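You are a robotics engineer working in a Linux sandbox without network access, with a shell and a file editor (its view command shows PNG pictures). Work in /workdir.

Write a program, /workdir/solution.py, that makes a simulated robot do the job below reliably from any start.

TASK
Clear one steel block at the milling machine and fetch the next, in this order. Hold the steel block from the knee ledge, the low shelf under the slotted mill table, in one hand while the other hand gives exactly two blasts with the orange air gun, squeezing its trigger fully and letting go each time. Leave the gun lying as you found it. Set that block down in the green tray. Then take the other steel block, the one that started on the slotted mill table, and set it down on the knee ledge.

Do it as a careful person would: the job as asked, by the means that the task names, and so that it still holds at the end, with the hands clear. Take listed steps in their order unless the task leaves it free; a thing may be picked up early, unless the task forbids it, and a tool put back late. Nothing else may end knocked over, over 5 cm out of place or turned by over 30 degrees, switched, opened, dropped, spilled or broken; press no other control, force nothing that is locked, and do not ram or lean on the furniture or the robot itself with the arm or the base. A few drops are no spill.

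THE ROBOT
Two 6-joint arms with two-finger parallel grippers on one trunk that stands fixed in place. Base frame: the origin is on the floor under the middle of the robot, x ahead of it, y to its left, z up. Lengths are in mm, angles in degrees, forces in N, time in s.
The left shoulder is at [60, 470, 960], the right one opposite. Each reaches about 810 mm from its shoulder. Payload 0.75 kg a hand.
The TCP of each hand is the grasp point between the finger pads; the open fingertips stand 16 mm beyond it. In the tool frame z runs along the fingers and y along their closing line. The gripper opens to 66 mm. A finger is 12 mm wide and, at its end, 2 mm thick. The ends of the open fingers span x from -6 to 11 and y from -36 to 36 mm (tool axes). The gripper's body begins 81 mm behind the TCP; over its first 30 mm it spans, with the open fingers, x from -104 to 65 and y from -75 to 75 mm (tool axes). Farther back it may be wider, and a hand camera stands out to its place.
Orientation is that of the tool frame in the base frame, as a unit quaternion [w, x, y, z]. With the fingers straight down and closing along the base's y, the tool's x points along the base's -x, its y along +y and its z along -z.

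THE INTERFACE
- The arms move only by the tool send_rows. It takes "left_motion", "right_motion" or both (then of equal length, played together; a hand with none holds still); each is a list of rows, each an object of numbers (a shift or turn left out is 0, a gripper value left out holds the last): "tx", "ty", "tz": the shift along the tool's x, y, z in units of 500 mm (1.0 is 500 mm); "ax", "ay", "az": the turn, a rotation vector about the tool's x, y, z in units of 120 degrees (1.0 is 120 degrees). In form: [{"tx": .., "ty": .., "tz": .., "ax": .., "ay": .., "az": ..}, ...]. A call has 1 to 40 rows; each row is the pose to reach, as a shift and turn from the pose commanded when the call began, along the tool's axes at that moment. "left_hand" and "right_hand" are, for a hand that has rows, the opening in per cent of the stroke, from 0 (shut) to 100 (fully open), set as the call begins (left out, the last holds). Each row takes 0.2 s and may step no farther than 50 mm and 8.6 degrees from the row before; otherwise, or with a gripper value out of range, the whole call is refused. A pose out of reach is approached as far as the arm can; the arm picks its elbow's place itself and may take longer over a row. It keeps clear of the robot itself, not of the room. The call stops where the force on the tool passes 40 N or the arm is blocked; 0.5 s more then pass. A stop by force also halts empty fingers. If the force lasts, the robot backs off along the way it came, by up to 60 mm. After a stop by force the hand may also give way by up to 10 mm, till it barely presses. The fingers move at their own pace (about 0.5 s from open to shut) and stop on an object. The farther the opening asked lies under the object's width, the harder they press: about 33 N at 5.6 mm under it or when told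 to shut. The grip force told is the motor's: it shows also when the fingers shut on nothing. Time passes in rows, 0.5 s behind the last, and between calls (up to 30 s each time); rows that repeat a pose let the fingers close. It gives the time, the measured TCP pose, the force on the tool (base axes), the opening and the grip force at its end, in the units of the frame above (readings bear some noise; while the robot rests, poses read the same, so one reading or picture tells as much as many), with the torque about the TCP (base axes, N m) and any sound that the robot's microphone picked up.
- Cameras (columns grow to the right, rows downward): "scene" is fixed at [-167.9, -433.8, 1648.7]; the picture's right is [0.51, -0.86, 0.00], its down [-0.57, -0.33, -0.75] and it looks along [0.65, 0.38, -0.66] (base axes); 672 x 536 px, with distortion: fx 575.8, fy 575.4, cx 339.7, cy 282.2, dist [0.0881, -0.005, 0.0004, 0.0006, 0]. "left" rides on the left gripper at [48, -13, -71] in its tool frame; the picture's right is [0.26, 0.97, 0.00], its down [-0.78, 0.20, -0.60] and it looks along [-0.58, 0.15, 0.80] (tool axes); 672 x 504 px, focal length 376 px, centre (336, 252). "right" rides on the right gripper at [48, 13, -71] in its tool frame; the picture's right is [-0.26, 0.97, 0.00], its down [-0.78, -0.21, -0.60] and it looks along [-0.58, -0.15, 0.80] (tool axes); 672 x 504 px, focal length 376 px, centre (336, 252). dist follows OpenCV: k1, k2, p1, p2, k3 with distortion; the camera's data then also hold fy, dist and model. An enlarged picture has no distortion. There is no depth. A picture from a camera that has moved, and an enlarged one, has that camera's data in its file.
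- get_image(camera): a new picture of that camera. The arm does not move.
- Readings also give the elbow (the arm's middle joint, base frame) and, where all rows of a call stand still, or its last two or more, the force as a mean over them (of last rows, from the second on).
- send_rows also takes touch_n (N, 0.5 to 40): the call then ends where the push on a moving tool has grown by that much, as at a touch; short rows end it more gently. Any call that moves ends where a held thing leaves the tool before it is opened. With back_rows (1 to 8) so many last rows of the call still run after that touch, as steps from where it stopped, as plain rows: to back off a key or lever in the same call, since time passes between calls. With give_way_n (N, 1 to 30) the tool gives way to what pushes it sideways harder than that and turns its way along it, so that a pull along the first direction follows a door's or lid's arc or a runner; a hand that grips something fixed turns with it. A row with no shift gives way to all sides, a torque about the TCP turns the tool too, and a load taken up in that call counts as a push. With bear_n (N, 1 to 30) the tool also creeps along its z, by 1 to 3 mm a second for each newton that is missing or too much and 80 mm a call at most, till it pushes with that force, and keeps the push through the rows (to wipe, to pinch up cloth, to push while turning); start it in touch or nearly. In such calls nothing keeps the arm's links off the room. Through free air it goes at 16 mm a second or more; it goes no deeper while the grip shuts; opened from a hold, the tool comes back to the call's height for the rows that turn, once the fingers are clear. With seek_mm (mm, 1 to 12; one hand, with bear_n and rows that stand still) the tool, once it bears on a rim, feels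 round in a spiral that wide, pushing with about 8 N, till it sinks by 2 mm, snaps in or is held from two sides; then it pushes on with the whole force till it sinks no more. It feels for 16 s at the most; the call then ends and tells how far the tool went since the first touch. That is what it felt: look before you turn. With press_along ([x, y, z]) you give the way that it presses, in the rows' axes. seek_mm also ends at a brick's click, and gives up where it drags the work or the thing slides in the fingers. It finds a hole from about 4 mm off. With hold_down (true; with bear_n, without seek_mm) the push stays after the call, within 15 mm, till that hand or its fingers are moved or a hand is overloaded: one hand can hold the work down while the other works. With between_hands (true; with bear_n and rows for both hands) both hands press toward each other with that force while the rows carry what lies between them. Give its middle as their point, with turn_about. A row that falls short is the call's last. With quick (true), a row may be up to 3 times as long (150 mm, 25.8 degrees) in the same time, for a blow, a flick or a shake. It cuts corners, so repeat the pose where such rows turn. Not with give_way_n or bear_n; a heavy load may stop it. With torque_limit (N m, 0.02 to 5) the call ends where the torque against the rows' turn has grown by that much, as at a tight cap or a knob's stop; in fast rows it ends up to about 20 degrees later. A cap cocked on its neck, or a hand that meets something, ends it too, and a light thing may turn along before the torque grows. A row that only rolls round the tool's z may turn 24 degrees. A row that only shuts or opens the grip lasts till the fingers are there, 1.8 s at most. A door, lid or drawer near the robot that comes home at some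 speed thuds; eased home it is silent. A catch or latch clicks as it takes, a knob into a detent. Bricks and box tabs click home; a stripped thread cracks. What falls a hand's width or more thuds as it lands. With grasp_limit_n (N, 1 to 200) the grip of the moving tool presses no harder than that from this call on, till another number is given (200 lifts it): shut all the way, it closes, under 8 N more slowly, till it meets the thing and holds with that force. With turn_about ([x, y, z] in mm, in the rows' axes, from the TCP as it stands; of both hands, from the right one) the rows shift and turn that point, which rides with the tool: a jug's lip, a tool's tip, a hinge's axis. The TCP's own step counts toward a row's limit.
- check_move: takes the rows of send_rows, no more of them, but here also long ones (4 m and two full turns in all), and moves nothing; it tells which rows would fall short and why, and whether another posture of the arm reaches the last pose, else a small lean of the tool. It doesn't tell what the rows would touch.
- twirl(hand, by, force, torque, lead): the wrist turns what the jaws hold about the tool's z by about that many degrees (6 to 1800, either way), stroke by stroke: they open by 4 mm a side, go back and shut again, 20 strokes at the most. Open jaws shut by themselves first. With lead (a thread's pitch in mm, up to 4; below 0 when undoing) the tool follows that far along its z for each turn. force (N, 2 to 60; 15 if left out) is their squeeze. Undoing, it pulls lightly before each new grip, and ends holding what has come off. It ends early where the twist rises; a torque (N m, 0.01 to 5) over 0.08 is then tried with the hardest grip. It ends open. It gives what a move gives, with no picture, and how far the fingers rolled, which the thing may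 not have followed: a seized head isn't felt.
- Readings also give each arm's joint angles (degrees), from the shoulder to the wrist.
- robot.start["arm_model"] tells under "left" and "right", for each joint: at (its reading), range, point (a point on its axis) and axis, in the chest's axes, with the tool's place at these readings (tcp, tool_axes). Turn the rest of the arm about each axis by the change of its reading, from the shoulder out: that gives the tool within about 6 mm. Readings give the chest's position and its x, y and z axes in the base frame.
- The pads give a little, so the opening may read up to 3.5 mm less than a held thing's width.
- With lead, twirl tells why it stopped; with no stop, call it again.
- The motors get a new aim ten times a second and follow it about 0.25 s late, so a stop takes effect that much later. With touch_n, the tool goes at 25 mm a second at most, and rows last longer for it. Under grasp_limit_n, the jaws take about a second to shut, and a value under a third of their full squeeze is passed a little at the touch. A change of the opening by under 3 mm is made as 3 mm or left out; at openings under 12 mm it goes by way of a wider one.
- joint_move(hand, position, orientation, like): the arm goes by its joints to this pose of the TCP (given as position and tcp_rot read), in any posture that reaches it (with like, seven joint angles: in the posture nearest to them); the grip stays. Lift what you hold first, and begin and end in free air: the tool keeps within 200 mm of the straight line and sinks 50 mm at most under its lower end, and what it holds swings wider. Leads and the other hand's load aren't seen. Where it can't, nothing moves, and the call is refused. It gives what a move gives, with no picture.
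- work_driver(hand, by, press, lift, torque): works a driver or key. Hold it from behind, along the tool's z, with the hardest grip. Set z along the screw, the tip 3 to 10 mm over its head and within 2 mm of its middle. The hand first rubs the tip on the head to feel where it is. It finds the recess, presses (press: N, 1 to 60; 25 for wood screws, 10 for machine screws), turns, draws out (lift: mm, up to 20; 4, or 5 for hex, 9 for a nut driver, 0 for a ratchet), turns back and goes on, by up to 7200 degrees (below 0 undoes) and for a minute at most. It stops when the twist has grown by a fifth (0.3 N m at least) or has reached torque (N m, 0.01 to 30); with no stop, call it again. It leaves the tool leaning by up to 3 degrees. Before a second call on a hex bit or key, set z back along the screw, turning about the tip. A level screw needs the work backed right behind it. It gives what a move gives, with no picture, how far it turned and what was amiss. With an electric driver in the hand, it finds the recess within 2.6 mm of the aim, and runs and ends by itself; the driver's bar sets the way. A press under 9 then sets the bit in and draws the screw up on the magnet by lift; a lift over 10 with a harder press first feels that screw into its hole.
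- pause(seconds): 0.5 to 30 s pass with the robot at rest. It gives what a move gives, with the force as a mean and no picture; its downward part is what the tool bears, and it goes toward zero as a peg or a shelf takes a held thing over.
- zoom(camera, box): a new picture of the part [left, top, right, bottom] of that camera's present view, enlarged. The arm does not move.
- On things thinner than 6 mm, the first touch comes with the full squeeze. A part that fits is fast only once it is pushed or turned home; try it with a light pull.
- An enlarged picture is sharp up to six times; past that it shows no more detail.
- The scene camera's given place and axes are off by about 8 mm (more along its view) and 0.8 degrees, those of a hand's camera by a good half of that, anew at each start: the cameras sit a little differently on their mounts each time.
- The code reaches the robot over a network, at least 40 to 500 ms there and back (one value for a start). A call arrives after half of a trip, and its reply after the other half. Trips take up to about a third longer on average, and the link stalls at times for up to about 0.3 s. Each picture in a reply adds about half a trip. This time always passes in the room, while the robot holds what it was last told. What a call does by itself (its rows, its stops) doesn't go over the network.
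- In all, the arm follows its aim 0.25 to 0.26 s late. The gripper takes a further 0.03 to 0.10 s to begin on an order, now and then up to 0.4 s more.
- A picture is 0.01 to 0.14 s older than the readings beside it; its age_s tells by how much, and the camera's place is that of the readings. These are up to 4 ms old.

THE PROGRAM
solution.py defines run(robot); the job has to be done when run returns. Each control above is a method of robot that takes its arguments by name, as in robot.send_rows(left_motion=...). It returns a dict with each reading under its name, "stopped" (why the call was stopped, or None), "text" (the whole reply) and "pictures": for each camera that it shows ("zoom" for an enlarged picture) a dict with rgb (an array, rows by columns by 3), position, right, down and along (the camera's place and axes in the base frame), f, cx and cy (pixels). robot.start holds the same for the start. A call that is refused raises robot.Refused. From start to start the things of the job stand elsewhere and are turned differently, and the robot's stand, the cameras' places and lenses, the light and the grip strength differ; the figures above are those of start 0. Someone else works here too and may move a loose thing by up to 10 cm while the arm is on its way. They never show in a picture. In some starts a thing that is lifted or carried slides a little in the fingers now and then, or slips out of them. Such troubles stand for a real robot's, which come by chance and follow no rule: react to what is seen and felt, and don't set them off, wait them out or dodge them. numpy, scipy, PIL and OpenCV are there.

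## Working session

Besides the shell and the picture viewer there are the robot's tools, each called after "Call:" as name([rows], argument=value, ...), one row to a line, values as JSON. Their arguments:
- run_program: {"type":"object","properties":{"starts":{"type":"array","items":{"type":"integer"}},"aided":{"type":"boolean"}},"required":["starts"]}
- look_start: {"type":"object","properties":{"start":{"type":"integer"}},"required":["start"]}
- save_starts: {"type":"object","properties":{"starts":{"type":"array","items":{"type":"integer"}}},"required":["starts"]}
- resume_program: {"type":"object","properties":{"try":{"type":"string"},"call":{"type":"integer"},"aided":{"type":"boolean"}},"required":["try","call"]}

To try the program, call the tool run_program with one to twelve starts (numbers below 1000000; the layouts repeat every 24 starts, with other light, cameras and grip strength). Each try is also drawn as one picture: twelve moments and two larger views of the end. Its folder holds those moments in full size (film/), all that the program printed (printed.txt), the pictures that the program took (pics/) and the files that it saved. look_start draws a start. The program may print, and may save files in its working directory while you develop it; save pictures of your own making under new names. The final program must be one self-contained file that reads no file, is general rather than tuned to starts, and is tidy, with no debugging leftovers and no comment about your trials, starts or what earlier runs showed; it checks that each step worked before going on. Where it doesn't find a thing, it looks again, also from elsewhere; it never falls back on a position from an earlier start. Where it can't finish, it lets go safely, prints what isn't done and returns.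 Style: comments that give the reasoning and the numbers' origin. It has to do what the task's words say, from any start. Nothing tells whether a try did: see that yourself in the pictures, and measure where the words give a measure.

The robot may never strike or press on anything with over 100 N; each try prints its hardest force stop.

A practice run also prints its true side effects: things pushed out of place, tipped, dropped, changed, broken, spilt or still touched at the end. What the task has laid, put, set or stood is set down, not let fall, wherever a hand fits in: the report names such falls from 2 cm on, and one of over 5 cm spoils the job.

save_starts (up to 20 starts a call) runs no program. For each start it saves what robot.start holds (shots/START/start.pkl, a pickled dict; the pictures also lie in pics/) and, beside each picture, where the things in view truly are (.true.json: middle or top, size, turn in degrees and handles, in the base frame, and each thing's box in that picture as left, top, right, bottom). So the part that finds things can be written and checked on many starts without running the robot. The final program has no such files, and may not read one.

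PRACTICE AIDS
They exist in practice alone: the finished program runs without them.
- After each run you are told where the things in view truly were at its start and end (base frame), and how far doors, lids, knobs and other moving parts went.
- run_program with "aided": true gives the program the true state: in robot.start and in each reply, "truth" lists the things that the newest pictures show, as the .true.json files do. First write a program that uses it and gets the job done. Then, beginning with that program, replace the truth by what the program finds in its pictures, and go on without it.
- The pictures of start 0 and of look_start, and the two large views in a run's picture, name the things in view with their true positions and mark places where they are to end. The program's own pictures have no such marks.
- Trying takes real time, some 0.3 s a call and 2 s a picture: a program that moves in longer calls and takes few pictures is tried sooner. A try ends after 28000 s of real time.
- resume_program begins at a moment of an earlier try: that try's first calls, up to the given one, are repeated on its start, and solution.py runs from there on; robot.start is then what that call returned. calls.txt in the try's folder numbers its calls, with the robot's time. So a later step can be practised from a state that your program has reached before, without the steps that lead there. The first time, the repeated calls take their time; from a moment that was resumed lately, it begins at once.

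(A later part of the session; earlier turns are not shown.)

```bash
cd /workdir && cat src/c_scene.py src/d_find.py
```

```text
# ----------------------------------------------------------------------------------- the scene

# The shapes below were measured in calibrated pictures; where they stand is found at each run.
# The machine's axes: origin on the floor under the middle of the ledge's front edge, x into the
# machine. The table overhangs most of the ledge, so hands have to come in from the front.
LEDGE_Z, TABLE_Z = 728, 940
LEDGE_END, TABLE_FRONT = 170, 97
WAY_FRONT = 88  # the bright slideway at the back of the ledge
WAY_OUTLINE = [[(WAY_FRONT, -142), (142, -142), (142, 124), (WAY_FRONT, 124)]]
MACHINE = [((0, 390), (-LEDGE_END, LEDGE_END), (400, LEDGE_Z)),  # knee
           ((TABLE_FRONT, 400), (-486, 514), (882, TABLE_Z)),    # table
           ((132, 390), (-272, 266), (LEDGE_Z, 882)),            # saddle
           ((103, 140), (84, 163), (804, 828)),                  # table lock
           ((72, 140), (-211, -185), (782, 848)),                # saddle lock
           ((92, 140), (232, 272), (735, 790)),                  # air valve
           ((-120, 0), (-80, 88), (560, 727)),                   # cross handwheel
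           ((110, 300), (514, 640), (780, 965)),                 # left handwheel
           ((163, 310), (-68, 95), (TABLE_Z, 962)),              # fixture plate
           ((288, 352), (-166, -60), (TABLE_Z, 987)),            # its right clamp
           ((308, 332), (-130, -106), (TABLE_Z, 1022)),          # and that clamp's stud
           ((285, 355), (90, 170), (TABLE_Z, 1022)),             # its left clamp
           ((100, 460), (-425, -382), (TABLE_Z, 968)),           # the file at the table's end
           ((197, 353), (-74, 82), (1050, 1330)),                # spindle
           ((95, 550), (-160, 170), (1320, 1800)),               # head
           ((400, 800), (-130, 140), (700, 1800))]               # column
STAND = ((-400, 177), (-700, 700), (780, 833))  # the robot's own, in the base frame

BLOCK_SIDE, BLOCK_HEIGHT = 42, 36  # a block's pose is that of its middle

# The tray's axes: origin under its middle, y along its long side.
TRAY_RIM, TRAY_FLOOR = 28, 4
TRAY_OUTLINE = [[(-100, -130), (100, -130), (100, 130), (-100, 130)]]
TRAY = [((x - 5, x + 5), (-130, 130), (0, TRAY_RIM)) for x in (-95, 95)] + \
       [((-100, 100), (y - 5, y + 5), (0, TRAY_RIM)) for y in (-125, 125)]

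# The gun's axes: origin on the ledge between the trigger's end and the back of the handle,
# y toward the nozzle. Its orange outline is that of the body and of the trigger.
GUN_HEIGHT, NOZZLE = 22, (-5, 191)
GUN_OUTLINE = [[(-26, 86), (-4, 86), (-7, 38), (17, -39), (13, -48), (-1, -52), (-11, -44),
                (-34, 15), (-29, 78)],
               [(-4, 63), (15, 35), (29, -4), (23, -6), (7, 31), (-5, 52)]]
GUN = [((-34, 10), (-52, 86), (0, GUN_HEIGHT)),  # body
       ((10, 29), (-52, 45), (0, 17)),           # trigger
       ((-20, -1), (86, 192), (0, 14)),          # tube
       ((0, 22), (-90, -52), (0, 16))]           # hose coupling

FIRST, SECOND = 'block from the ledge', 'block from the table'
AIR_GUN, GREEN_TRAY = 'air gun', 'green tray'
BLOCK = [((-21, 21), (-21, 21), (-18, 18))]
SHAPES = {FIRST: BLOCK, SECOND: BLOCK, AIR_GUN: GUN, GREEN_TRAY: TRAY}


def outline_points(side, q, hand_points):
    """Points on an arm and on what its hand carries."""
    frames = links(side, q)
    return np.vstack([apply(T, part) for T, part in zip(frames, (*LINKS, hand_points))])


class Room:
    """Tells for joint angles how far an arm stays from boxes and from the other arm."""

    def __init__(self, side, boxes, other_arm, opening, load, close):
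        self.side, self.other_arm = side, cKDTree(other_arm)
        limits = np.array([box for _, box in boxes], float)
        frames = np.array([np.linalg.inv(T @ pose(middle))
                           for (T, _), middle in zip(boxes, limits.mean(2))])
        self.into_boxes = frames[:, :3].transpose(2, 1, 0).reshape(4, -1)
        self.halves = (limits[:, :, 1] - limits[:, :, 0]).T / 2

        tips, roots = [], []
        for sign in (-1, 1):
            corners = finger_corners(opening, sign)
            for share in np.linspace(0, 1.6, 9):  # beyond their wedges the fingers run straight
                ring = corners[:4] + min(share, 1) * (corners[4:] - corners[:4])
                ring[:, 2] = 16 - 61 * share
                (tips if share < 0.5 else roots).append(ring)
        if load is not None:  # without the block's foot, which has to touch down
            tips.append(apply(load, shell((-21, 21), (-21, 21), (-10, 18), 14)))
        self.points = np.vstack([GRIPPER, *roots, *tips])
        # In slow work close to things, each mm at the fingertips counts threefold.
        self.worth = np.ones(sum(map(len, LINKS)) + len(self.points))
        self.worth[-sum(map(len, tips)):] = 3 if close else 1

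    def __call__(self, q):
        points = outline_points(self.side, q, self.points)
        local = points @ self.into_boxes[:3] + self.into_boxes[3]
        out = np.abs(local.reshape(len(points), 3, -1)) - self.halves
        distance = np.sqrt((np.maximum(out, 0) ** 2).sum(1)) + np.minimum(out.max(1), 0)
        # The points lie some 12 mm apart, so two outlines may be nearer than their points.
        to_arm = self.other_arm.query(points, distance_upper_bound=80)[0].min() - 6
        # A stretched elbow is avoided like a lack of room; it reads false forces below 55 degrees.
        return min((distance.min(1) * self.worth).min(), to_arm, q[2] - 35)

    def along(self, path):
        return -math.inf if path is None else min(map(self, path))


# ------------------------------------------------------------------------------ finding things

class Sheet:
    """A square grid on a level plane. Pictures redrawn on it show what lies there to scale."""

    def __init__(self, frame, half, cell):
        self.cell, count = cell, round(half / cell)
        x, y = np.meshgrid(*[np.arange(-count, count + 1) * cell] * 2)
        self.middle, self.points = frame[:3, 3], apply(frame, np.dstack([x, y, 0 * x]))

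    def draw(self, view, image, above=0):
        """The image on this grid, or on one so far above it, and where the view really shows it."""
        at = view.pixels(self.points + (0, 0, above)).astype(np.float32)
        pixels_per_cell = self.cell * view.K[0, 0] / np.linalg.norm(self.middle - view.camera[:3, 3])
        smooth = cv2.GaussianBlur(image.astype(np.float32), (0, 0), 0.4 * pixels_per_cell)
        drawn = cv2.remap(smooth, at, None, cv2.INTER_LINEAR, borderMode=cv2.BORDER_REPLICATE)
        return drawn, cv2.remap(view.free, at, None, cv2.INTER_NEAREST).astype(np.float32)

    def edges(self, view):
        """The brightness gradient along x and y, levelled off at 1 so that glare counts no more."""
        drawn, seen = self.draw(view, np.log(view.rgb.mean(2) + 10))
        down, across = np.gradient(cv2.GaussianBlur(drawn, (0, 0), 0.7))
        scale = seen / (np.hypot(down, across) + 0.05)  # thrice the grain of a dark picture
        return across * scale, down * scale, seen

    def stencil(self, outlines, half):
        """Polygons filled in on a small grid of the same cell, as a filter kernel."""
        count = round(half / self.cell)
        kernel = np.zeros((2 * count + 1, 2 * count + 1), np.float32)
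        for outline in outlines:
            cv2.fillPoly(kernel, [np.int32(np.round(np.divide(outline, self.cell) + count))], 1)
        return kernel


def best_match(score, near, reach, size, cell, turns, allowed=None):
    """Score and pose of the best fit within reach of a pose, for a thing of that radius.

    It tries the given turns, and then finer ones round the best. A slight pull toward the given
    pose settles what a partial view leaves open.
    """
    def search(centre, reach, angles):
        found = []
        for angle in angles:
            yaw = yaw_of(near) + angle
            sheet = Sheet(flat(*centre, yaw), reach + size, cell)
            away = np.linalg.norm(sheet.points - near[:3, 3], axis=2)
            values = score(sheet) - 2e-4 * (away + abs(angle))
            values[np.linalg.norm(sheet.points - centre, axis=2) > reach] = -1
            if allowed is not None:
                values[~allowed(sheet.points)] = -1
            index = np.unravel_index(values.argmax(), values.shape)
            found.append((values[index], flat(*sheet.points[index], yaw), angle))
        return max(found, key=lambda match: match[0])

    _, rough, angle = search(near[:3, 3], reach, turns)
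    return search(rough[:3, 3], 5 * cell, angle + np.linspace(-0.75, 0.75, 7) * turns.step)[:2]


def find_machine(views):
    """The machine's pose, from the edges of the bright slideway on the dark ledge."""
    def score(sheet):
        down, across = np.gradient(sheet.stencil(WAY_OUTLINE, 150))
        # The short ends fix y all alone, so they weigh as much as the long sides.
        down, across = down / np.abs(down).sum(), across / np.abs(across).sum()
        along_x, along_y, seen = np.sum([sheet.edges(view) for view in views], 0)
        seen = np.maximum(seen, 4)
        return (cv2.filter2D(along_x / seen, -1, across) + cv2.filter2D(along_y / seen, -1, down)) / 2

    # The strip stands 2 mm proud. The machine faces the robot somewhere within the arms' reach.
    quality, T = best_match(score, flat(400, 0, LEDGE_Z + 2), 300, 150, 2, range(-8, 9, 4))
    return quality, put(T, z=0)


def find_coloured(name, views, near, reach, turns):
    """Pose of the gun or the tray, by its coloured outline, and how well that fits.

    A point belongs to the outline if it shows the colour both near the thing's foot and near its
    top; that takes away the sides, which widen the outline in a slanting view.
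    """
    outline, heights, size, band, cell = ((GUN_OUTLINE, (7, 15), 100, 7, 1) if name == AIR_GUN
                                          else (TRAY_OUTLINE, (3, 25), 170, 36, 4))
    masks = []
    for view in views:
        red, green, blue = view.rgb.astype(np.float32).transpose(2, 0, 1)
        # Blue is 0.2 of red on the gun and 0.6 on the brownest steel; green is 1.6 times red in
        # the tray and 1.1 times on the floor. The limits lie between, whatever the colour cast.
        masks.append((blue < 0.5 * red - 8) & (red > 1.1 * green) if name == AIR_GUN
                     else (green > 1.25 * red + 3) & (green > 1.05 * blue))

    def score(sheet):
        inside = sheet.stencil(outline, size)
        round_it = cv2.dilate(inside, np.ones((2 * band // cell + 1,) * 2)) - inside
        votes = seen = 0
        for view, mask in zip(views, masks):
            drawn, shown = np.min([sheet.draw(view, mask, above) for above in heights], 0)
            votes, seen = votes + (2 * drawn - 1) * shown, seen + shown
        kernel = (inside / inside.sum() - round_it / round_it.sum()) / 2
        return cv2.filter2D(votes / np.maximum(seen, 1), -1, kernel)

    return best_match(score, near, reach, size, cell, turns)


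def find_block(view, near, reach, surface, allowed, toppled=False):
    """Pose of a block that stands on a surface of that height, by the outline of its top face."""
    half_x, height = (BLOCK_HEIGHT // 2, BLOCK_SIDE) if toppled else (BLOCK_SIDE // 2, BLOCK_HEIGHT)
    x, y = np.meshgrid(*[np.arange(-8, 9.)] * 2)
    bore = np.abs(np.hypot(x, y) - 6) < 1  # the rim of the 12 mm hole through the top
    bore = bore / np.maximum(np.hypot(x, y), 1) / bore.sum()

    def score(sheet):
        along_x, along_y, seen = sheet.edges(view)
        sides = []
        for slope, box, axis, half in ((along_x, (1, 33), 1, half_x),
                                       (along_y, (2 * half_x - 9, 1), 0, BLOCK_SIDE // 2)):
            # Steel may be lighter or darker than what is behind it, but alike along one side.
            line = np.abs(cv2.blur(slope, box)) / np.maximum(cv2.blur(seen, box), 0.6)
            sides += [np.roll(line, shift, axis) for shift in (-half, half)]
        # The weakest side counts extra, since the table's slots give two sides for nothing.
        square = (2 * np.mean(sides, 0) + np.min(sides, 0)) / 3
        if toppled:
            return square - 0.1
        return 0.65 * square + 0.35 * (cv2.filter2D(along_x, -1, x * bore)
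                                       + cv2.filter2D(along_y, -1, y * bore))

    turns = range(-90, 90, 6) if toppled else range(-42, 48, 6)
    quality, T = best_match(score, put(near, z=surface + height), reach, 25, 1, turns, allowed)
    return quality, put(T, z=surface + height / 2)
```

```bash
cd /workdir && sed -n 1,330p src/e_job.py
```

```text
# ------------------------------------------------------------------------------------- the job

PARK = {'left': pose((300, 410, 1130), aim(0, 0)), 'right': pose((300, -450, 1130), aim(0, 0))}
# First looks (x, y, z, heading, lean, roll), high up and as near the robot as the hands begin.
# They turn every joint and overlap between the hands, as the calibration needs.
SURVEY = {'right': [(300, -400, 1120, 0, 0, 0), (280, -260, 1080, 20, -10, 0),
                    (285, -95, 1060, 20, -5, 20), (300, -140, 1050, 50, 0, 110),
                    (320, -160, 1100, 30, 25, -30), (320, -280, 1060, 30, 15, -70)],
          'left': [(300, 300, 1120, 0, 0, 0), (280, 160, 1080, -20, -10, 0),
                   (280, 60, 1050, -30, -3, -30), (290, 60, 1050, -50, 0, -110),
                   (320, 60, 1100, -30, 25, 30), (320, 170, 1060, -30, 15, 70)]}

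AMPLE, SCANT = 20, 5  # free room that is safe (paths are kept to about 10 mm) and the least taken
BLOCK_OPENING = 56    # 7 mm a side round a block; wider would brush the nozzle beside it
GRIP_HEIGHT = 8       # TCP over a block's middle: it hangs stably and the tips stay 7 mm up
HELD_Z = BLOCK_HEIGHT / 2 + GRIP_HEIGHT        # TCP over a held block's foot
CARRY_Z = TABLE_Z + TRAY_RIM + AMPLE + HELD_Z  # clears the tray's rim
HOVER = 55            # from so far back the camera sees a whole block and the tips are above it
TRIES = 6             # of each step


def best_of(options):
    """The (score, thing) with the highest score."""
    return max(options, key=lambda option: option[0], default=(-math.inf, None))


class Job:
    def __init__(self, robot):
        self.robot = robot
        self.left, self.right = Arm(robot, 'left'), Arm(robot, 'right')
        self.calibration = Calibration()
        self.machine = None
        self.places = {}     # poses of the loose things that lie where they were last seen
        self.missing = {}    # for the blocks that don't: a point to search round
        self.held = {}       # for a side that holds a block: its name, and the grasp it was taken at
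        self.way_back = {}   # for a side whose fingers are at a thing: the poses that lead clear
        self.fallen = set()  # blocks that have slipped, and so may lie on their side
        self.blasts = 0

    # ----- seeing

    def look(self, arm):
        """Take a picture; with an empty hand it also improves the calibration."""
        view = View(arm)
        if arm.load is None:
            self.calibration.add(view)
            if self.machine is not None:
                self.calibrate((3, 1.5, 1, 0.6, 0.6))
        else:
            view.camera = view.corrected(self.calibration.error(arm.side))
        return view

    def calibrate(self, scales):
        meeting = self.calibration.refine(scales)
        for arm in (self.left, self.right):
            arm.offsets = self.calibration.error(arm.side)[:6]
        return meeting

    def survey(self):
        """Calibrate the arms and find the machine, the gun and the tray."""
        def go(arm, T):
            arm.follow(swing(arm.side, arm.joints, solve(arm.side, T)))

        # Another round, if one is needed, looks from a little farther back.
        shift = 15 * (len(self.calibration.views) // 12 % 3)
        for arm in (self.left, self.right):
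            arm.grip(STROKE)
            go(arm, PARK[arm.side])
        for arm in (self.right, self.left):
            for x, y, z, *angles in SURVEY[arm.side]:
                go(arm, pose((x - shift, y, z - shift), aim(*angles)))
                self.look(arm)
            go(arm, PARK[arm.side])
        self.calibrate((20, 10, 5, 3, 2, 1, 1))
        if self.calibrate((1, 0.6, 0.6, 0.6)) < 150:  # a few for each unknown
            raise Trouble('the pictures share too little to calibrate the arms')

        views = self.calibration.views[-12:]
        quality, machine = find_machine(views)
        if quality < 0.35:
            raise Trouble('the knee ledge is not seen')
        for name, middle, reach, turns in (
                (AIR_GUN, (45, 0, LEDGE_Z), LEDGE_END, range(-180, 180, 12)),
                (GREEN_TRAY, (250, 0, TABLE_Z), 450, range(-90, 90, 10))):
            quality, self.places[name] = find_coloured(name, views, machine @ pose(middle), reach, turns)
            if quality < 0.35:
                raise Trouble(f'the {name} is not seen')
        self.machine = machine
        self.missing = {FIRST: apply(machine, (45, LEDGE_END, LEDGE_Z)),  # each from its arm's side
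                        SECOND: apply(machine, (250, -300, TABLE_Z))}

    def see_gun(self, view):
        """Find the gun anew in a close picture; returns how far it is from where it was thought."""
        before = self.places[AIR_GUN]
        quality, T = find_coloured(AIR_GUN, [view], before, 120, range(-42, 43, 6))
        if quality < 0.35:
            views = [self.look_at(self.right, apply(self.machine, (45, y, LEDGE_Z))) for y in (-90, 60)]
            quality, T = find_coloured(AIR_GUN, views, before, 2 * LEDGE_END, range(-180, 180, 12))
            if quality < 0.35:
                raise Trouble(f'the {AIR_GUN} is not seen')
        self.places[AIR_GUN] = T
        return gap(before, T)

    def surface(self, points):
        """Height of what a block would stand on, or NaN; points under the table look to the ledge."""
        x, y, z = np.moveaxis(apply(np.linalg.inv(self.machine), points), -1, 0)
        in_tray = (np.abs(apply(np.linalg.inv(self.places[GREEN_TRAY]), points)[..., :2])
                   < TRAY_OUTLINE[0][2]).all(-1)
        (front, rear), (right, left), (underside, _) = MACHINE[1]
        on_table = (z > underside) & (front < x) & (x < rear) & (right < y) & (y < left)
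        on_ledge = (z < underside) & (-5 < x) & (x < 125) & (np.abs(y) < LEDGE_END + 5)
        return np.select([on_table & in_tray, on_table, on_ledge],
                         [TABLE_Z + TRAY_FLOOR, TABLE_Z, LEDGE_Z], np.nan)

    def see_block(self, name, view, near, reach):
        """Look for a block in a picture, round a pose and on the same surface; tells if it is there."""
        height = float(self.surface(near[:3, 3]))
        others = [T[:3, 3] for other, T in self.places.items()
                  if other != name and SHAPES[other] is BLOCK]

        def allowed(points):
            apart = [np.linalg.norm(points - middle, axis=2) > BLOCK_SIDE for middle in others]
            return np.all([self.surface(points) == height, *apart], 0)

        # A block scores from 0.7 up, the machine's own corners and slots up to 0.5.
        for toppled in (False, True) if name in self.fallen else (False,):
            quality, T = find_block(view, near, reach, height, allowed, toppled)
            if quality > 0.56:
                self.places[name] = T
                self.missing.pop(name, None)
                return True
        return False

    def miss(self, name):
        self.missing[name] = self.places.pop(name)[:3, 3]

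    def look_at(self, arm, point):
        """A picture of a point from as steeply above as the arm can, or None if it can't."""
        room, options = self.room(arm), []
        for heading, (lean, roll), distance in itertools.product(
                range(-75, 76, 15), ((30, 180), (42, 180), (5, 0), (20, 0)), (190, 140)):
            # A little toward -x of the fingers' line, the point shows in the clear above the tips.
            T = pose(point, aim(heading, lean, roll)) @ pose((0.25 * distance, 0, -distance))
            q = solve(arm.side, T)
            if q is not None and room(q) > AMPLE:
                sight = point - apply(T, (48, 0, -71))  # from the camera
                slant = math.degrees(math.acos(-sight[2] / np.linalg.norm(sight)))
                options.append((distance / 5 + min(room(q), 40) - slant
                                - np.abs(q - arm.joints).max() / 10, T))
        _, T = best_of(options)
        if T is None:
            return None
        self.travel(arm, T)
        return self.look(arm)

    def search(self, arm, name):
        """Look for a block over the ledge and the table, nearest places first."""
        last = self.missing[name]
        ledge = [(45, y, LEDGE_Z) for y in (120, 0, -120)]
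        table = [(x, y, TABLE_Z) for x in (160, 280) for y in range(-330, 400, 140)]
        low = last[2] < MACHINE[1][2][0]
        points = ledge if low else ledge + table if name in self.fallen else table
        points = sorted(apply(self.machine, points), key=lambda p: np.linalg.norm((p - last)[:2]))
        if not np.isnan(self.surface(last)):
            points.insert(0, np.r_[last[:2], self.surface(last)])
        for point in points[:7]:
            view = self.look_at(arm, point + (0, 0, BLOCK_HEIGHT))
            if view is not None and self.see_block(name, view, pose(point), 150):
                return
        raise Trouble(f'the {name} is not seen')

    # ----- planning

    def room(self, arm, without=None, opening=None, load=None, close=False, other_joints=None):
        """The free room of an arm among all that is known, but for the thing that it goes for."""
        boxes = [(np.eye(4), STAND)] + [(self.machine, box) for box in MACHINE]
        boxes += [(T, box) for name, T in self.places.items() if name != without
                  for box in SHAPES[name]]
        other = self.right if arm is self.left else self.left
        hand = [GRIPPER] + [finger_corners(other.opening, sign) for sign in (-1, 1)]
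        if other.load is not None:
            hand.append(apply(other.load, shell(*BLOCK[0])))
        points = outline_points(other.side, other.joints if other_joints is None else other_joints,
                                np.vstack(hand))
        return Room(arm.side, boxes, points, opening or arm.opening, load, close)

    def way_out(self, side, q):
        """Postures that lead from this one into the free air before and above the table."""
        T = forward(side, q)
        x, z = min(T[0, 3], self.machine[0, 3] - 10), T[2, 3]
        if z < TABLE_Z:
            poses = [put(T, x=x, z=height) for height in (max(z + 20, 850), 960, 1070)]
        else:
            poses = [put(T, z=max(z, 1070)), put(T, x=x, z=max(z, 1070))]
        return [q for q in (solve(side, T) for T in poses) if q is not None]

    def travel(self, arm, T):
        """Move an empty hand to a pose, by the shortest chain of by-ways that keeps well clear."""
        side, goal, room = arm.side, solve(arm.side, T), self.room(arm)
        if goal is None:
            raise Trouble(f'the {side} arm cannot reach a pose')
        stops = [arm.joints, *self.way_out(side, arm.joints), solve(side, PARK[side]),
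                 *self.way_out(side, goal)[::-1], goal]
        best = [(0, [], math.inf)]  # cost, rows and least room of the best way to each stop
        for stop in stops[1:]:
            ways = []
            for start, (cost, path, least) in zip(stops, best):
                leg = swing(side, start, stop)
                rooms = np.array([room(q) for q in leg])
                # A row with just ample room costs as much as eight rows of detour.
                crowding = 8 * (np.maximum(2 - rooms / AMPLE, 0) ** 3).sum()
                ways.append((cost + len(leg) + crowding, path + leg, min(least, rooms.min())))
            best.append(min(ways, key=lambda way: way[0]))
        _, path, least = best[-1]
        if least < min(SCANT, room(arm.joints) - 1, room(goal) - 1):
            raise Trouble(f'no clear way for the {side} arm')
        # The last rows are short, since a fast arm coasts on in its band of friction.
        before = ([arm.joints] + path)[-2]
        arm.follow(path[:-1] + [goal + share * (before - goal) for share in (0.5, 0.2, 0)])

    def way_up(self, side, room, T):
        """Room and poses of the best way from a held block's place up to the carrying lane.

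        The lane runs just inside the table's edge, clear of the spindle. The way rises over the
        ledge where it can, so that a block that slips does not fall to the floor, and it may draw
        toward the arm's own side, where the arm is less stretched.
        """
        front, ways = self.machine[0, 3], []
        for drift in np.sign(SHOULDER[side][1]) * np.array([0, 60, 120]):
            lane = put(T, front + TABLE_FRONT + 25, T[1, 3] + drift, CARRY_Z)
            if T[2, 3] > TABLE_Z:
                ways.append([T, put(T, z=CARRY_Z), lane])
            else:
                lifted = put(T, z=max(T[2, 3], LEDGE_Z + HELD_Z + 22))  # over the gun's height
                ways += [[T, lifted, put(T, x=x, z=LEDGE_Z + 85),
                          put(T, x, T[1, 3] + drift / 2, CARRY_Z), lane]
                         for x in (front + 35, front + 10, front - 15)]
        best = (-math.inf, None)
        for way in ways:
            score = min(room.along(trace(side, way)), AMPLE)
            if score > best[0] + 1:
                best = (score, way)
            if score >= min(AMPLE, room(solve(side, T, limits=False))):
                break
        return best

    def plan_carry(self, arm, room, start, spot):
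        """Room and poses of the best way to bring a block to a spot, turned but kept level."""
        side, best = arm.side, (-math.inf, None)
        same_level = (start[2, 3] > TABLE_Z) == (spot[2] > TABLE_Z)
        leaving, away = (AMPLE, None) if same_level else self.way_up(side, room, start)
        for angle in sorted(range(-105, 106, 15), key=abs):
            end = pose(spot, turn('z', angle) @ start[:3, :3])
            q = solve(side, end)
            if q is None or min(room(q), leaving) <= best[0] + 1:
                continue
            if same_level:
                z = CARRY_Z if spot[2] > TABLE_Z else spot[2] + GUN_HEIGHT + 10
                way = [start, put(start, z=z), put(end, z=z), end]
                score = min(room.along(trace(side, way)), AMPLE)
            else:
                arriving, toward = self.way_up(side, room, end)
                if toward is None:
                    continue
                way = away + toward[::-1]
                score = min(leaving, room.along(trace(side, [away[-1], toward[-1]])), arriving)
            if score > best[0] + 1:
                best = (score, way)
        return best

    def plan_grasp(self, arm, name):
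        """The grasp with the most room, at the block and on the way to where it has to go."""
        block, room = self.places[name], self.room(arm, name, BLOCK_OPENING, close=True)
        options = []
        for quarter, lean, roll in itertools.product(range(4), (20, 27, 33, 39, 45), (0, 180)):
            grasp = block @ pose((0, 0, GRIP_HEIGHT), aim(90 * quarter, lean, roll))
            path = trace(arm.side, [back(grasp, HOVER + 10), grasp])
            if path:
                # Rolled over, the camera looks straight down on the block; a short move is better.
                bonus = roll / 60 - np.abs(path[0] - arm.joints).max() / 60
                options.append((min(room.along(path), AMPLE) + bonus, bonus, grasp))
        best = (-math.inf, None)
        for score, bonus, grasp in sorted(options, key=lambda option: -option[0]):
            if score > best[0] and score - bonus > SCANT:
                loaded = self.room(arm, name, BLOCK_OPENING, np.linalg.inv(grasp) @ block, close=True)
                carrying, _ = self.plan_carry(arm, loaded, grasp, self.spot(name))
                if carrying > SCANT:
                    best = best_of([best, (min(score, carrying + bonus), grasp)])
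        if best[1] is None:
            raise Trouble(f'no clear grasp for the {name}')
        return best[1]

    def spot(self, name):
        """Where the TCP stands when a block has been set down where it belongs."""
        if name == FIRST:
            return apply(self.places[GREEN_TRAY], (0, 0, TRAY_FLOOR + HELD_Z))
        # The widest free patch of the ledge, between its edges, the slideway and the gun.
        x, y = np.mgrid[0:WAY_FRONT:2, -LEDGE_END:LEDGE_END:2].reshape(2, -1)
        points = apply(self.machine, np.c_[x, y, np.full(len(x), LEDGE_Z)])
        gun = apply(self.places[AIR_GUN], np.vstack([shell(*box, 4) for box in GUN]))
        to_gun = cKDTree(gun).query(points)[0]
        free = np.min([x, WAY_FRONT - x, LEDGE_END - np.abs(y), to_gun], 0) + to_gun / 20
        return points[free.argmax()] + (0, 0, HELD_Z)

    def plan_squeeze(self):
        """Poses to look at the gun from, to stand over it and to squeeze it."""
        room = self.room(self.right, AIR_GUN, STROKE, close=True,
                         other_joints=solve('left', PARK['left']))
        options = []
        for lean, sway in itertools.product((-26, -32, -38), (0, -4, -8)):
            # The fingers close across the handle, which lies 18 degrees off the gun's axis. Leaning
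            # toward the nozzle keeps the hand under the table and off the saddle's lock.
            R = aim(90 + 18, lean, 0, sway)
            tips = np.vstack([finger_corners(STROKE, sign)[:4] for sign in (-1, 1)]) @ R.T
            # The tips end 5 mm over the ledge, and press 11 mm beyond the TCP on the trigger's end.
            squeeze = self.places[AIR_GUN] @ pose((*(-11 * R[:2, 2]), 5 - tips[:, 2].min()), R)
            over = put(squeeze, z=squeeze[2, 3] + GUN_HEIGHT + 2)
            way = [put(over, x=over[0, 3] - 45, z=over[2, 3] + 20), over, squeeze]
            # Less lean leaves more room for the left hand.
            options.append((min(room.along(trace('right', way)), AMPLE) + lean / 4, way))
        score, way = best_of(options)
        if score < SCANT - 38 / 4:
            raise Trouble(f'no clear way to the {AIR_GUN}')
        return way

    # ----- the steps

    def check_hold(self, arm):
        """Raise Trouble unless the fingers still stand a block's width apart."""
        arm.note(self.robot.pause(seconds=0.5))
```

```bash
cd /workdir && sed -n 330,700p src/e_job.py; cat src/z_log.py; cat lg.py
```

```text
        arm.note(self.robot.pause(seconds=0.5))
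        if arm.load is not None and not BLOCK_HEIGHT - 4 < arm.opening < BLOCK_SIDE + 4:
            name, _ = self.held.pop(arm.side)
            self.missing[name] = (arm.tool @ arm.load)[:3, 3]
            self.fallen.add(name)
            arm.load = None
            raise Trouble(f'the {name} is not in the {arm.side} hand')

    def withdraw(self, arm, opening):
        """Open the fingers and take them clear of what they are at."""
        arm.grip(opening)
        for T in self.way_back.get(arm.side, []):
            arm.settle(T, within=4)
        self.way_back.pop(arm.side, None)

    def take(self, arm, name):
        """Pick a block up, unless the hand has it already."""
        if arm.load is not None:
            return self.check_hold(arm)
        arm.grip(BLOCK_OPENING)
        # It may have been moved while the hand was on its way, so the last look is from close by.
        for _ in range(TRIES):
            if name in self.missing:
                self.search(arm, name)
            planned, grasp = self.places[name], self.plan_grasp(arm, name)
            self.travel(arm, back(grasp, HOVER))
            if not self.see_block(name, self.look(arm), planned, 15):
                self.miss(name)
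            elif max(gap(planned, self.places[name])) < 7:
                break
        else:
            raise Trouble(f'the {name} is not seen from close by')
        grasp = self.places[name] @ np.linalg.inv(planned) @ grasp
        self.way_back[arm.side] = [back(grasp, HOVER)]
        arm.settle(back(grasp, 40), within=2)
        arm.settle(grasp, within=2)
        arm.grip(0)
        arm.load = np.linalg.inv(arm.tool) @ self.places.pop(name)
        self.held[arm.side] = (name, grasp)
        self.check_hold(arm)
        del self.way_back[arm.side]
        arm.settle(put(grasp, z=grasp[2, 3] + 22), within=4)
        self.check_hold(arm)

    def level(self, arm):
        """The tool's pose as it stands, corrected so that the held block is level."""
        block = arm.tool @ arm.load
        return flat(*block[:3, 3], yaw_of(block)) @ np.linalg.inv(arm.load)

    def present(self, squeeze):
        """Hold the block just before the nozzle, turned so that the two hands have room."""
        arm, here = self.left, self.level(self.left)
        alone = self.room(arm, load=arm.load, close=True)
        both = self.room(arm, load=arm.load, close=True, other_joints=solve('right', squeeze))
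        # A block's width beyond the nozzle and 28 mm up, but still over the ledge.
        target = apply(np.linalg.inv(self.machine) @ self.places[AIR_GUN],
                       (NOZZLE[0], NOZZLE[1] + BLOCK_SIDE, HELD_Z + 28))
        target[:2] = np.clip(target[:2], (25, 22 - LEDGE_END), (60, LEDGE_END - 22))
        target = apply(self.machine, target)
        if here[2, 3] > TABLE_Z:  # it has been picked up anew from the table
            _, way = self.plan_carry(arm, alone, here, target)
            if way is None:
                raise Trouble(f'no clear way for the {FIRST}')
            arm.glide(*way[1:])
            here = way[-1]
        options = []
        for angle in range(-105, 106, 15):
            T = pose(target, turn('z', angle) @ here[:3, :3])
            path = trace('left', [here, T])
            if path:
                options.append((min(both(path[-1]), 1.5 * alone.along(path), 35) - abs(angle) / 30, T))
        score, T = best_of(options)
        if score < SCANT:
            raise Trouble('no room for both hands at the ledge')
        arm.glide(T, step=12)
        arm.settle(T, within=4)

    def blow_off(self):
        """Hold the first block while the right hand gives the blasts that are still due."""
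        arm = self.right
        if self.blasts < 2:
            self.take(self.left, FIRST)
            before, _, squeeze = self.plan_squeeze()
            self.present(squeeze)
            self.travel(arm, before)
            if max(self.see_gun(self.look(arm))) > 15:
                raise Trouble(f'the {AIR_GUN} has been moved')
            before, over, _ = self.plan_squeeze()
            self.way_back['right'] = [before]
            arm.settle(before, within=3)
            arm.settle(over, within=2)
            if max(self.see_gun(self.look(arm))) > 6:
                raise Trouble(f'the {AIR_GUN} has been moved')
            _, _, squeeze = self.plan_squeeze()
            self.way_back['right'] = [over, before]
            arm.settle(squeeze, step=5)
        while self.blasts < 2:
            self.check_hold(self.left)
            try:
                arm.grip(0)
            finally:
                # Handle and trigger span 50 mm, and 38 with the trigger home; the handle alone 28.
                squeezed = 33 < arm.opening < 41
                self.blasts += squeezed
            arm.grip(STROKE)
            if not squeezed:
                raise Trouble('the trigger was not squeezed home')
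            if arm.opening < STROKE - 5:
                raise Trouble('the trigger was not let go')
        self.withdraw(arm, STROKE)
        self.see_gun(self.look(arm))
        self.travel(arm, PARK['right'])

    def set_down(self, arm, spot):
        """Carry the held block to a spot, lower it until it stands and let go."""
        name, _ = self.held[arm.side]
        room = self.room(arm, opening=BLOCK_OPENING, load=arm.load, close=True)
        score, way = self.plan_carry(arm, room, self.level(arm), spot)
        if score < SCANT:
            raise Trouble(f'no clear way for the {name}')
        end = way[-1]
        for T in way[1:-1]:
            arm.glide(T)
        if self.surface(spot) == TABLE_Z + TRAY_FLOOR:
            before = self.places[GREEN_TRAY]
            _, T = find_coloured(GREEN_TRAY, [self.look(arm)], before, 120, range(-30, 31, 10))
            if gap(before, T)[0] > 25:
                self.places[GREEN_TRAY] = T
                raise Trouble(f'the {GREEN_TRAY} has been moved')
        # Friction swamps the force readings, so the touch is told by the hand staying behind its
        # aim. The steps begin high enough for a block that has slid down in the fingers.
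        arm.settle(put(end, z=spot[2] + 16), within=2.5)
        free_sag = arm.sag
        for z in spot[2] + np.arange(12, -13, -4):
            arm.glide(put(end, z=z))
            if arm.tool[2, 3] - z > 5:
                break
        else:
            raise Trouble(f'the {name} finds nothing to stand on')
        arm.sag = free_sag
        arm.follow([arm.joints])  # takes the pressure off, so that the hand stays when it opens
        self.check_hold(arm)
        block = self.level(arm) @ arm.load
        self.places[name] = put(block, z=spot[2] - GRIP_HEIGHT)
        self.way_back[arm.side] = [back(arm.tool, HOVER)]
        arm.load = None
        del self.held[arm.side]
        self.withdraw(arm, BLOCK_OPENING)

    def deliver(self, arm, name, height):
        """Bring a block to where it belongs, which is at that height, and see it stand there."""
        self.take(arm, name)
        self.set_down(arm, self.spot(name))
        if not self.see_block(name, self.look(arm), self.places[name], 25):
            self.miss(name)
            self.search(arm, name)
        if self.surface(self.places[name][:3, 3]) != height:
            raise Trouble(f'the {name} does not stand where it belongs')
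        self.travel(arm, PARK[arm.side])

    def recover(self):
        """After trouble: note what has slipped, and bring the empty hands clear, the right first."""
        for arm in (self.left, self.right):
            try:
                self.check_hold(arm)
            except Trouble as trouble:
                print(trouble)
        for arm in (self.right, self.left):
            if arm.load is None and arm.side in self.way_back:
                self.withdraw(arm, STROKE if len(self.way_back[arm.side]) > 1 else BLOCK_OPENING)
        if self.machine is not None and self.right.load is None and SECOND not in self.fallen:
            self.travel(self.right, PARK['right'])

    def persist(self, step):
        """Try a step until it works; each can be begun anew from wherever it broke off."""
        for attempt in range(TRIES):
            try:
                if attempt:
                    self.recover()
                step()
                return True
            except (Trouble, self.robot.Refused) as trouble:
                print(trouble)
        return False

    def leave(self):
        """Put back what is still held, where it was taken, and park the hands."""
        for arm in (self.right, self.left):
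            if arm.load is not None:
                self.set_down(arm, self.held[arm.side][1][:3, 3])
            if self.machine is not None:
                self.travel(arm, PARK[arm.side])

    def work(self):
        steps = [('finding the machine, the gun and the tray', self.survey),
                 ('the two blasts', self.blow_off),
                 (f'setting the {FIRST} in the tray',
                  lambda: self.deliver(self.left, FIRST, TABLE_Z + TRAY_FLOOR)),
                 (f'setting the {SECOND} on the ledge',
                  lambda: self.deliver(self.right, SECOND, LEDGE_Z))]
        for index, (_, step) in enumerate(steps):
            if not self.persist(step):
                self.persist(self.leave)
                print('Not done:', '; '.join(text for text, _ in steps[index:]))
                return
        print('Done.')


def run(robot):
    Job(robot).work()


import pickle, traceback
class Spy:
    def __init__(s,robot):
        s.r=robot; s.start=robot.start; s.Refused=robot.Refused; s.truth={}; s.calls=[]; s.note(robot.start); s.truth0=dict(s.truth)
    def note(s,r):
        for t in r.get('truth') or []:
            if 'centre' in t or t['name']=='mill knee ledge': s.truth[t['name']]=t
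    def __getattr__(s,name):
        def f(**k):
            r=getattr(s.r,name)(**k); s.note(r); s.calls.append((name,k,{a:b for a,b in r.items() if a!='pictures'})); return r
        return f
EV=[]
def _wrap(name):
    f=globals()[name]
    def g(*a,**k):
        r=f(*a,**k); EV.append((name,len(Logged.spy.calls),a[0] if isinstance(a[0],str) else '',float(r[0]),r[1],dict(Logged.spy.truth))); return r
    globals()[name]=g
for _n in ('find_machine','find_coloured','find_block'): _wrap(_n)
class Logged(Job):
    def look(s,arm):
        v=super().look(arm); v.truth=dict(s.robot.truth); v.call=len(s.robot.calls); v.opening=arm.opening; v.load=arm.load; v.first=v.camera; s.views.append(v); return v
    def calibrate(s,scales):
        m=super().calibrate(scales); s.cal.append((len(s.robot.calls),m,s.calibration.state[:24].copy())); return m
def run(robot):
    spy=Spy(robot); Logged.spy=spy; j=Logged(spy); j.views=[]; j.cal=[]
    try: j.work()
    except Exception: print(traceback.format_exc()[-700:])
    pickle.dump(dict(views=[{k:x for k,x in v.__dict__.items() if k not in('features','rays','free')} for v in j.views],calls=spy.calls,cal=j.cal,ev=EV,truth0=spy.truth0,machine=j.machine),open('log.pkl','wb'))
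import pickle,sys
from dev import *
exec(open('core.py').read())
def getlog(run): return pickle.load(open(f'runs/{run}/log.pkl','rb'))
def show(run,out,sel=None,cols=6,scale=0.45):
    L=getlog(run); ims=[]
    for k,v in enumerate(L['views']):
        if sel is not None and k not in sel: continue
        im=Image.fromarray((255*(v['rgb']/255.)**0.75).astype(np.uint8)); ImageDraw.Draw(im).text((5,5),str(k),fill='yellow',font_size=40); ims.append(im)
    montage(ims,cols,out,scale)
def calls(run,a=0,b=None):
    for i,(n,k,r) in list(enumerate(getlog(run)['calls']))[a:b]:
        h='left' if 'left_motion' in k or k.get('hand')=='left' or k.get('camera')=='left' else 'right'
        if n in('get_image','pause'): print(i,n,h if n!='pause' else (r['left_gripper_width'],r['right_gripper_width'])); continue
        heard=[l for l in r['text'].split('\n') if 'heard' in l]
        print(i,n[:4],h[0],len(k.get(h+'_motion',[])),k.get(h+'_hand',''),'t',r['t'],r[h+'_position'],'F',r[h+'_force'],'w',r[h+'_gripper_width'],*heard,(r['stopped'] or '')[:60])
def joints(run):
    cmd={}; last={}; out=[]
    for i,(n,k,r) in enumerate(getlog(run)['calls']):
        if n=='get_image': continue
        h='left' if 'left_motion' in k or k.get('hand')=='left' else 'right'
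        if n=='joint_move': cmd[h]=pose(k['position'],Rotation.from_quat(np.roll(k['orientation'],-1)).as_matrix())
        elif n=='send_rows':
            w=k[h+'_motion'][-1]; cmd[h]=cmd[h]@nudge(np.array([w[a] for a in ('ax','ay','az','tx','ty','tz')])*np.repeat([120,500],3))
        else: continue
        T=pose(r[h+'_position'],Rotation.from_quat(np.roll(r[h+'_tcp_rot'],-1)).as_matrix())
        if r['stopped']: cmd[h]=T
        q=np.delete(r[h+'_joint angles'],2)*SIGNS[h]; qc=solve(h,cmd[h])
        if qc is not None and h in last: out.append((i,h,q,q-last[h],q-qc,r[h+'_finger_force']>10,gap(T,forward(h,q))))
        last[h]=q
    return out
def views(run):
    out=[]
    for d in getlog(run)['views']:
        v=View.__new__(View); v.__dict__.update(d)
        if not hasattr(v,'free'):
            riders=[finger_corners(v.opening,s) for s in (-1,1)]
            if v.load is not None: riders.append(apply(v.load,shell((-24,24),(-24,24),(-22,22),48)))
            hidden=np.zeros(v.rgb.shape[:2],np.uint8)
            for c in riders: cv2.fillConvexPoly(hidden,cv2.convexHull(v.pixels(apply(v.camera@np.linalg.inv(v.mount),c)).astype(np.int32)),1)
            v.free=1-cv2.dilate(hidden,np.ones((25,25),np.uint8))
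        out.append(v)
    return out
def events(run):
    L=getlog(run)
    for n,c,name,q,T,truth in L['ev']:
        near=''
        if n=='find_block':
            ts=[t for k,t in truth.items() if 'block' in k]
            if ts:
                t=min(ts,key=lambda t:np.linalg.norm(np.array(t['centre'])-T[:3,3])); near=f"err {(T[:3,3]-t['centre']).round(1)} {(yaw_of(T)-t['yaw']+45)%90-45:.1f}"
        print(' ',c,n[5:],name,round(q,2),T[:3,3].round(1),round(yaw_of(T),1),near)
```

```bash
cd /workdir && cat dev.py plan_test.py t2.py rect.py; ls runs shots | head -60; ls shots/0 shots/0/pics; cat shots/0/pics/000_scene.true.json | head -80
```

```text
import json, numpy as np, cv2
from PIL import Image, ImageDraw
from scipy.spatial.transform import Rotation as Rot
from scipy.optimize import least_squares
def load(path):
    p=json.load(open(path.replace('.png','.json')))
    for k in ('position','right','down','along'): p[k]=np.array(p[k],float)
    p['rgb']=np.array(Image.open(path).convert('RGB')); return p
def proj(p,X):
    d=np.atleast_2d(np.asarray(X,float))-p['position']; z=d@p['along']
    x=(d@p['right'])/z; y=(d@p['down'])/z
    if 'dist' in p:
        k1,k2,p1,p2,k3=p['dist']; r2=x*x+y*y; g=1+k1*r2+k2*r2**2+k3*r2**3
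        x,y=x*g+2*p1*x*y+p2*(r2+2*x*x), y*g+p1*(r2+2*y*y)+2*p2*x*y
    return np.stack([p['cx']+p['f']*x,p['cy']+p.get('fy',p['f'])*y],-1)
def ray(p,uv):
    uv=np.atleast_2d(np.asarray(uv,float))
    if 'dist' in p:
        K=np.array([[p['f'],0,p['cx']],[0,p.get('fy',p['f']),p['cy']],[0,0,1]])
        xy=cv2.undistortPoints(uv.reshape(-1,1,2),K,np.array(p['dist'],float)).reshape(-1,2)
    else: xy=(uv-[p['cx'],p['cy']])/p['f']
    return xy[:,:1]*p['right']+xy[:,1:]*p['down']+p['along']
def plane(p,uv,ax,val):
    d=ray(p,uv); t=(val-p['position'][ax])/d[:,ax]; return p['position']+d*t[:,None]
def moved(p,v):
    q=dict(p); R=Rot.from_rotvec(v[:3]).as_matrix()
    for k in ('right','down','along'): q[k]=R@p[k]
    q['position']=p['position']+v[3:6]; return q
def gridview(p,out,s=2,step=50,box=None):
    im=Image.fromarray(p['rgb']); 
    box=box or (0,0,im.width,im.height)
    im=im.crop(box); im=im.resize((im.width*s,im.height*s),Image.LANCZOS)
    a=np.array(im).astype(float); a=255*(a/255)**0.65; im=Image.fromarray(a.astype(np.uint8))
    d=ImageDraw.Draw(im)
    for x in range(0,672,step):
        for y in range(0,538,step):
            X,Y=(x-box[0])*s,(y-box[1])*s
            d.line([X-3,Y,X+3,Y],fill='cyan'); d.line([X,Y-3,X,Y+3],fill='cyan')
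        d.text(((x-box[0])*s+2,2),str(x),fill='yellow')
    for y in range(0,538,step): d.text((2,(y-box[1])*s+2),str(y),fill='yellow')
    if out: im.save(out)
    return im
def montage(ims,cols,out,scale=1):
    ims=[Image.fromarray(i) if isinstance(i,np.ndarray) else (Image.open(i) if isinstance(i,str) else i) for i in ims]
    w=int(max(i.width for i in ims)*scale); h=int(max(i.height for i in ims)*scale)
    M=Image.new('RGB',(w*cols,h*((len(ims)+cols-1)//cols)))
    for k,i in enumerate(ims): M.paste(i.resize((int(i.width*scale),int(i.height*scale)),Image.LANCZOS),((k%cols)*w,(k//cols)*h))
    M.save(out)
import pickle,glob,json,time,sys
exec(open('core.py').read())
class R:
    def joint_move(s,**k): return s.start
for h in SURVEY:
    for *p,a,b,c in SURVEY[h]:
        for sh in (0,15,30):
            q=solve(h,pose(np.array(p)-[sh,0,sh],aim(a,b,c)))
            if q is None or q[2]<52: print(h,p,sh,None if q is None else q.round())
def make(s):
    r=R(); r.start=pickle.load(open(f'shots/{s}/start.pkl','rb')); T={}
    for f in glob.glob(f'shots/{s}/pics/*.true.json'):
        for t in json.load(open(f))['things']:
            if 'centre' in t or t['name']=='mill knee ledge': T[t['name']]=t
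    x,y,_=T['mill knee ledge']['top']; j=Job(r); j.machine=flat(x-50,y+1,0)
    j.places={AIR_GUN:flat(x+5,y-87,728),GREEN_TRAY:flat(x+160,y+281,940)}
    for n,k in ((FIRST,'half-chamfered steel block'),(SECOND,'raw steel block')): j.places[n]=flat(*T[k]['centre'],T[k]['yaw'])
    for a in (j.left,j.right): a.reading=solve(a.side,PARK[a.side])
    return j
hd=lambda g:round(math.degrees(math.atan2(g[1,2],g[0,2])))
if __name__=='__main__':
  for s in range(24):
    j=make(s); o=[]
    for arm,n in ((j.left,FIRST),(j.right,SECOND)):
        t=time.time()
        try:
            g=j.plan_grasp(arm,n); room=j.room(arm,n,56,close=True); ld=j.room(arm,n,56,np.linalg.inv(g)@j.places[n],True)
            c,way=j.plan_carry(arm,ld,g,j.spot(n))
            o.append((hd(g),round(math.degrees(math.acos(-g[2,2]))),'flip' if g[2,0]>0 else 'norm',round(room.along(trace(arm.side,[back(g,55),g]))),round(c),hd(way[-1]),round(time.time()-t,1)))
        except Trouble as e: o.append(str(e))
        j.places.pop(n)
    print(s,o)
from lg import *
import time
exec(open('src/d_find.py').read())
V=views('007_start0')
def P(r): return r[1][:3,3].round(1), round(yaw_of(r[1]),1), round(float(r[0]),2)
t=time.time(); r=find_machine(V[:12]); print(P(r),time.time()-t); M=r[1]
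t=time.time(); r=find_coloured(AIR_GUN,V[:12],M@flat(45,0,728),170,range(-180,180,10)); print(P(r),time.time()-t); G=r[1]
for k in (15,16,18,20,21):
    t=time.time(); print(k,P(find_coloured(AIR_GUN,[V[k]],G,110,range(-30,31,6))),time.time()-t)
t=time.time(); r=find_coloured(GREEN_TRAY,V[:12],M@flat(250,250,940),300,range(-90,90,10)); print(P(r),time.time()-t); T=r[1]
for k in (22,23,24):
    t=time.time(); print(k,P(find_coloured(GREEN_TRAY,[V[k]],T,110,range(-30,31,6))),time.time()-t)
for k in (2,4,7,8,9,11,12,13):
    t=time.time(); print(k,P(find_block(V[k],flat(400,0,0),150,728,None)),P(find_block(V[k],flat(400,0,0),150,728,None,True)),time.time()-t)
for k in (0,25,26):
    t=time.time(); print(k,P(find_block(V[k],flat(600,-320,0),150,940,None)),P(find_block(V[k],flat(600,-320,0),150,940,None,True)),time.time()-t)
print(P(find_block(V[24],flat(560,200,0),100,944,None)))
from dev import *
import pickle,glob
m=pickle.load(open('my/map2.pkl','rb'))
def rectify(rgb,R,C,f,cx,cy,z,x0,x1,y0,y1,s):
    # picture: up = +x, left = +y
    K=np.array([[f,0,cx-.5],[0,f,cy-.5],[0,0,1]])
    A=np.array([[0,-1/s,x1-C[0]],[-1/s,0,y1-C[1]],[0,0,z-C[2]]])
    return cv2.warpPerspective(rgb,K@R.T@A,(int((y1-y0)*s),int((x1-x0)*s)),flags=cv2.INTER_LINEAR|cv2.WARP_INVERSE_MAP)
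def grid(im,x0,x1,y0,y1,s,step,g=0.6):
    im=Image.fromarray((255*(im/255.)**g).astype(np.uint8)); d=ImageDraw.Draw(im)
    for x in range(x0,x1,step):
        d.text((2,(x1-x)*s-5),str(x),fill='yellow')
        for y in range(y0,y1,step):
            u,v=(y1-y)*s,(x1-x)*s; d.line([u-2,v,u+2,v],fill='cyan'); d.line([u,v-2,u,v+2],fill='cyan')
    for y in range(y0,y1,step): d.text(((y1-y)*s-8,2),str(y),fill='yellow')
    return im
if __name__=='__main__':
    off,log=pickle.load(open('runs/005_start0/log.pkl','rb'))
    ims=[]
    for k in (19,20,27):
        p=log[k]['g']['pictures'][log[k]['h']]; i=m['tags'].index(('005_start0',k)); print(k,m['C'][i])
        W=(340,470,-260,110,4)
        ims.append(grid(rectify(p['rgb'],m['R'][i],m['C'][i],p['f'],p['cx'],p['cy'],739,*W),*W,20))
    montage(ims,1,'my/g.png')
    X=m['X'][m['good']] if m['good'].dtype==bool else m['X'][m['good']]
    k=(X[:,0]>443)&(X[:,0]<480)&(X[:,1]>-210)&(X[:,1]<45)&(X[:,2]<760)&(X[:,2]>700); print('strip z',np.percentile(X[k,2],[10,25,50,75,90]),k.sum())
    k=(X[:,0]>355)&(X[:,0]<435)&(X[:,1]>-60)&(X[:,1]<30)&(X[:,2]<760)&(X[:,2]>700); print('ledge z',np.percentile(X[k,2],[10,25,50,75,90]),k.sum())
    B=[]
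    for s in range(28):
        st=pickle.load(open(f'shots/{s}/start.pkl','rb')); T={}
        for f in glob.glob(f'shots/{s}/pics/*.true.json'):
            for t in json.load(open(f))['things']:
                if 'centre' in t: T[t['name']]=t
        b=T.get('raw steel block'); print(s,st['chest position'],b and (b['centre'][:2],b['yaw']),end=' | ')
runs:
003_start12
003_start22
003_start7
004_start22
005_start0
005_start15
006_start15
007_start0
008_start1
008_start16
008_start23
008_start4

shots:
0
1
10
11
12
13
14
15
16
17
18
19
2
20
21
22
23
24
25
26
27
3
4
5
6
7
8
9
shots/0:
pics
start.pkl

shots/0/pics:
000_left.json
000_left.png
000_left.true.json
000_right.json
000_right.png
000_right.true.json
000_scene.json
000_scene.png
000_scene.true.json
{"time_s": 0.0, "things": [{"name": "half-chamfered steel block", "centre": [392.0, 65.0, 746.0], "size": [42.0, 42.0, 36.0], "yaw": -76.0, "tilt": 0, "foot_top_z": [728.0, 764.0], "box": [252, 367, 280, 398]}, {"name": "orange air gun trigger", "centre": [417.0, -134.0, 738.0], "handles": [[426.0, -148.0, 738.0]], "moves": "turns", "axis": [0.0, 0.0, -1.0], "pivot": [400.0, -100.0, 738.0], "now": -0.0, "shut_open": [0.0, 14.0], "box": [340, 413, 380, 422]}, {"name": "green tray", "top": [560.0, 206.0, 942.0], "size": [240.0, 180.0], "yaw": -91.0}, {"name": "raw steel block", "centre": [636.0, -374.0, 958.0], "size": [42.0, 42.0, 36.0], "yaw": -77.0, "tilt": 0, "foot_top_z": [940.0, 976.0], "box": [531, 289, 562, 324]}, {"name": "mill knee ledge", "top": [400.0, -75.0, 728.0], "size": [320.0, 90.0], "yaw": -90.0}, {"name": "left table handwheel", "centre": [558.0, 486.0, 873.0], "handles": [[474.0, 552.0, 891.0]], "moves": "turns", "axis": [0.0, -1.0, 0.0], "pivot": [560.0, 493.0, 872.0], "now": 0.0, "shut_open": [0.0,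 360.0], "box": [86, 183, 179, 266]}, {"name": "mains switch", "centre": [458.0, -125.0, 1422.0], "handles": [[451.0, -125.0, 1422.0]], "moves": "turns", "axis": [1.0, 0.0, 0.0], "pivot": [465.0, -125.0, 1422.0], "now": 90.0, "shut_open": [0.0, 90.0], "box": [362, 16, 397, 48]}, {"name": "spindle", "centre": [625.0, -70.0, 1168.0], "moves": "turns", "axis": [0.0, 0.0, -1.0], "pivot": [625.0, -70.0, 1170.0], "now": 0.0, "shut_open": [0.0, 360.0], "box": [345, 118, 439, 199]}, {"name": "quill lock lever", "centre": [593.0, -198.0, 1332.0], "handles": [[535.0, -217.0, 1390.0]], "moves": "turns", "axis": [0.0, -1.0, 0.0], "pivot": [600.0, -215.0, 1325.0], "now": 0.0, "shut_open": [0.0, 80.0], "box": [432, 38, 497, 105]}, {"name": "green tray", "centre": [560.0, 206.0, 954.0], "size": [260.0, 200.0, 28.0], "yaw": -90.0, "tilt": 0, "foot_top_z": [940.0, 968.0], "box": [165, 188, 327, 286]}, {"name": "saddle lock lever", "centre": [463.0, -272.0, 805.0], "handles": [[433.0, -272.0, 837.0]], "moves": "turns", "axis": [1.0, 0.0, 0.0], "pivot": [470.0, -272.0, 795.0], "now": 0.0, "shut_open": [0.0, 70.0]}, {"name": "quill", "centre": [625.0, -70.0, 1292.0], "moves": "slides", "axis": [0.0, 0.0, -1.0], "now": -0.0, "shut_open": [0.0, 60.0], "box": [353, 94, 432, 140]}, {"name": "speed dial", "centre": [458.0, -125.0, 1475.0], "handles": [[451.0, -125.0, 1475.0]], "moves": "turns", "axis": [1.0, 0.0, 0.0], "pivot": [465.0, -125.0, 1475.0], "now": 0.0, "shut_open": [-50.0, 50.0], "box": [373, -1, 385, 4]}, {"name": "mill table", "centre": [599.0, -46.0, 911.0], "moves": "slides", "axis": [0.0, -1.0, 0.0], "now": 0.0, "shut_open": [-60.0, 60.0], "box": [131, 170, 648, 452]}, {"name": "air blow gun", "centre": [402.0, -101.0, 739.0], "size": [256.0, 57.0, 22.0], "yaw": -94.0, "tilt": 0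, "foot_top_z": [728.0, 750.0], "box": [283, 388, 405, 445]}, {"name": "flat file", "centre": [631.0, -476.0, 947.0], "size": [28.0, 355.0, 28.0], "yaw": -94.0, "tilt": 2, "foot_top_z": [926.0, 968.0], "box": [566, 276, 641, 410]}]}
```

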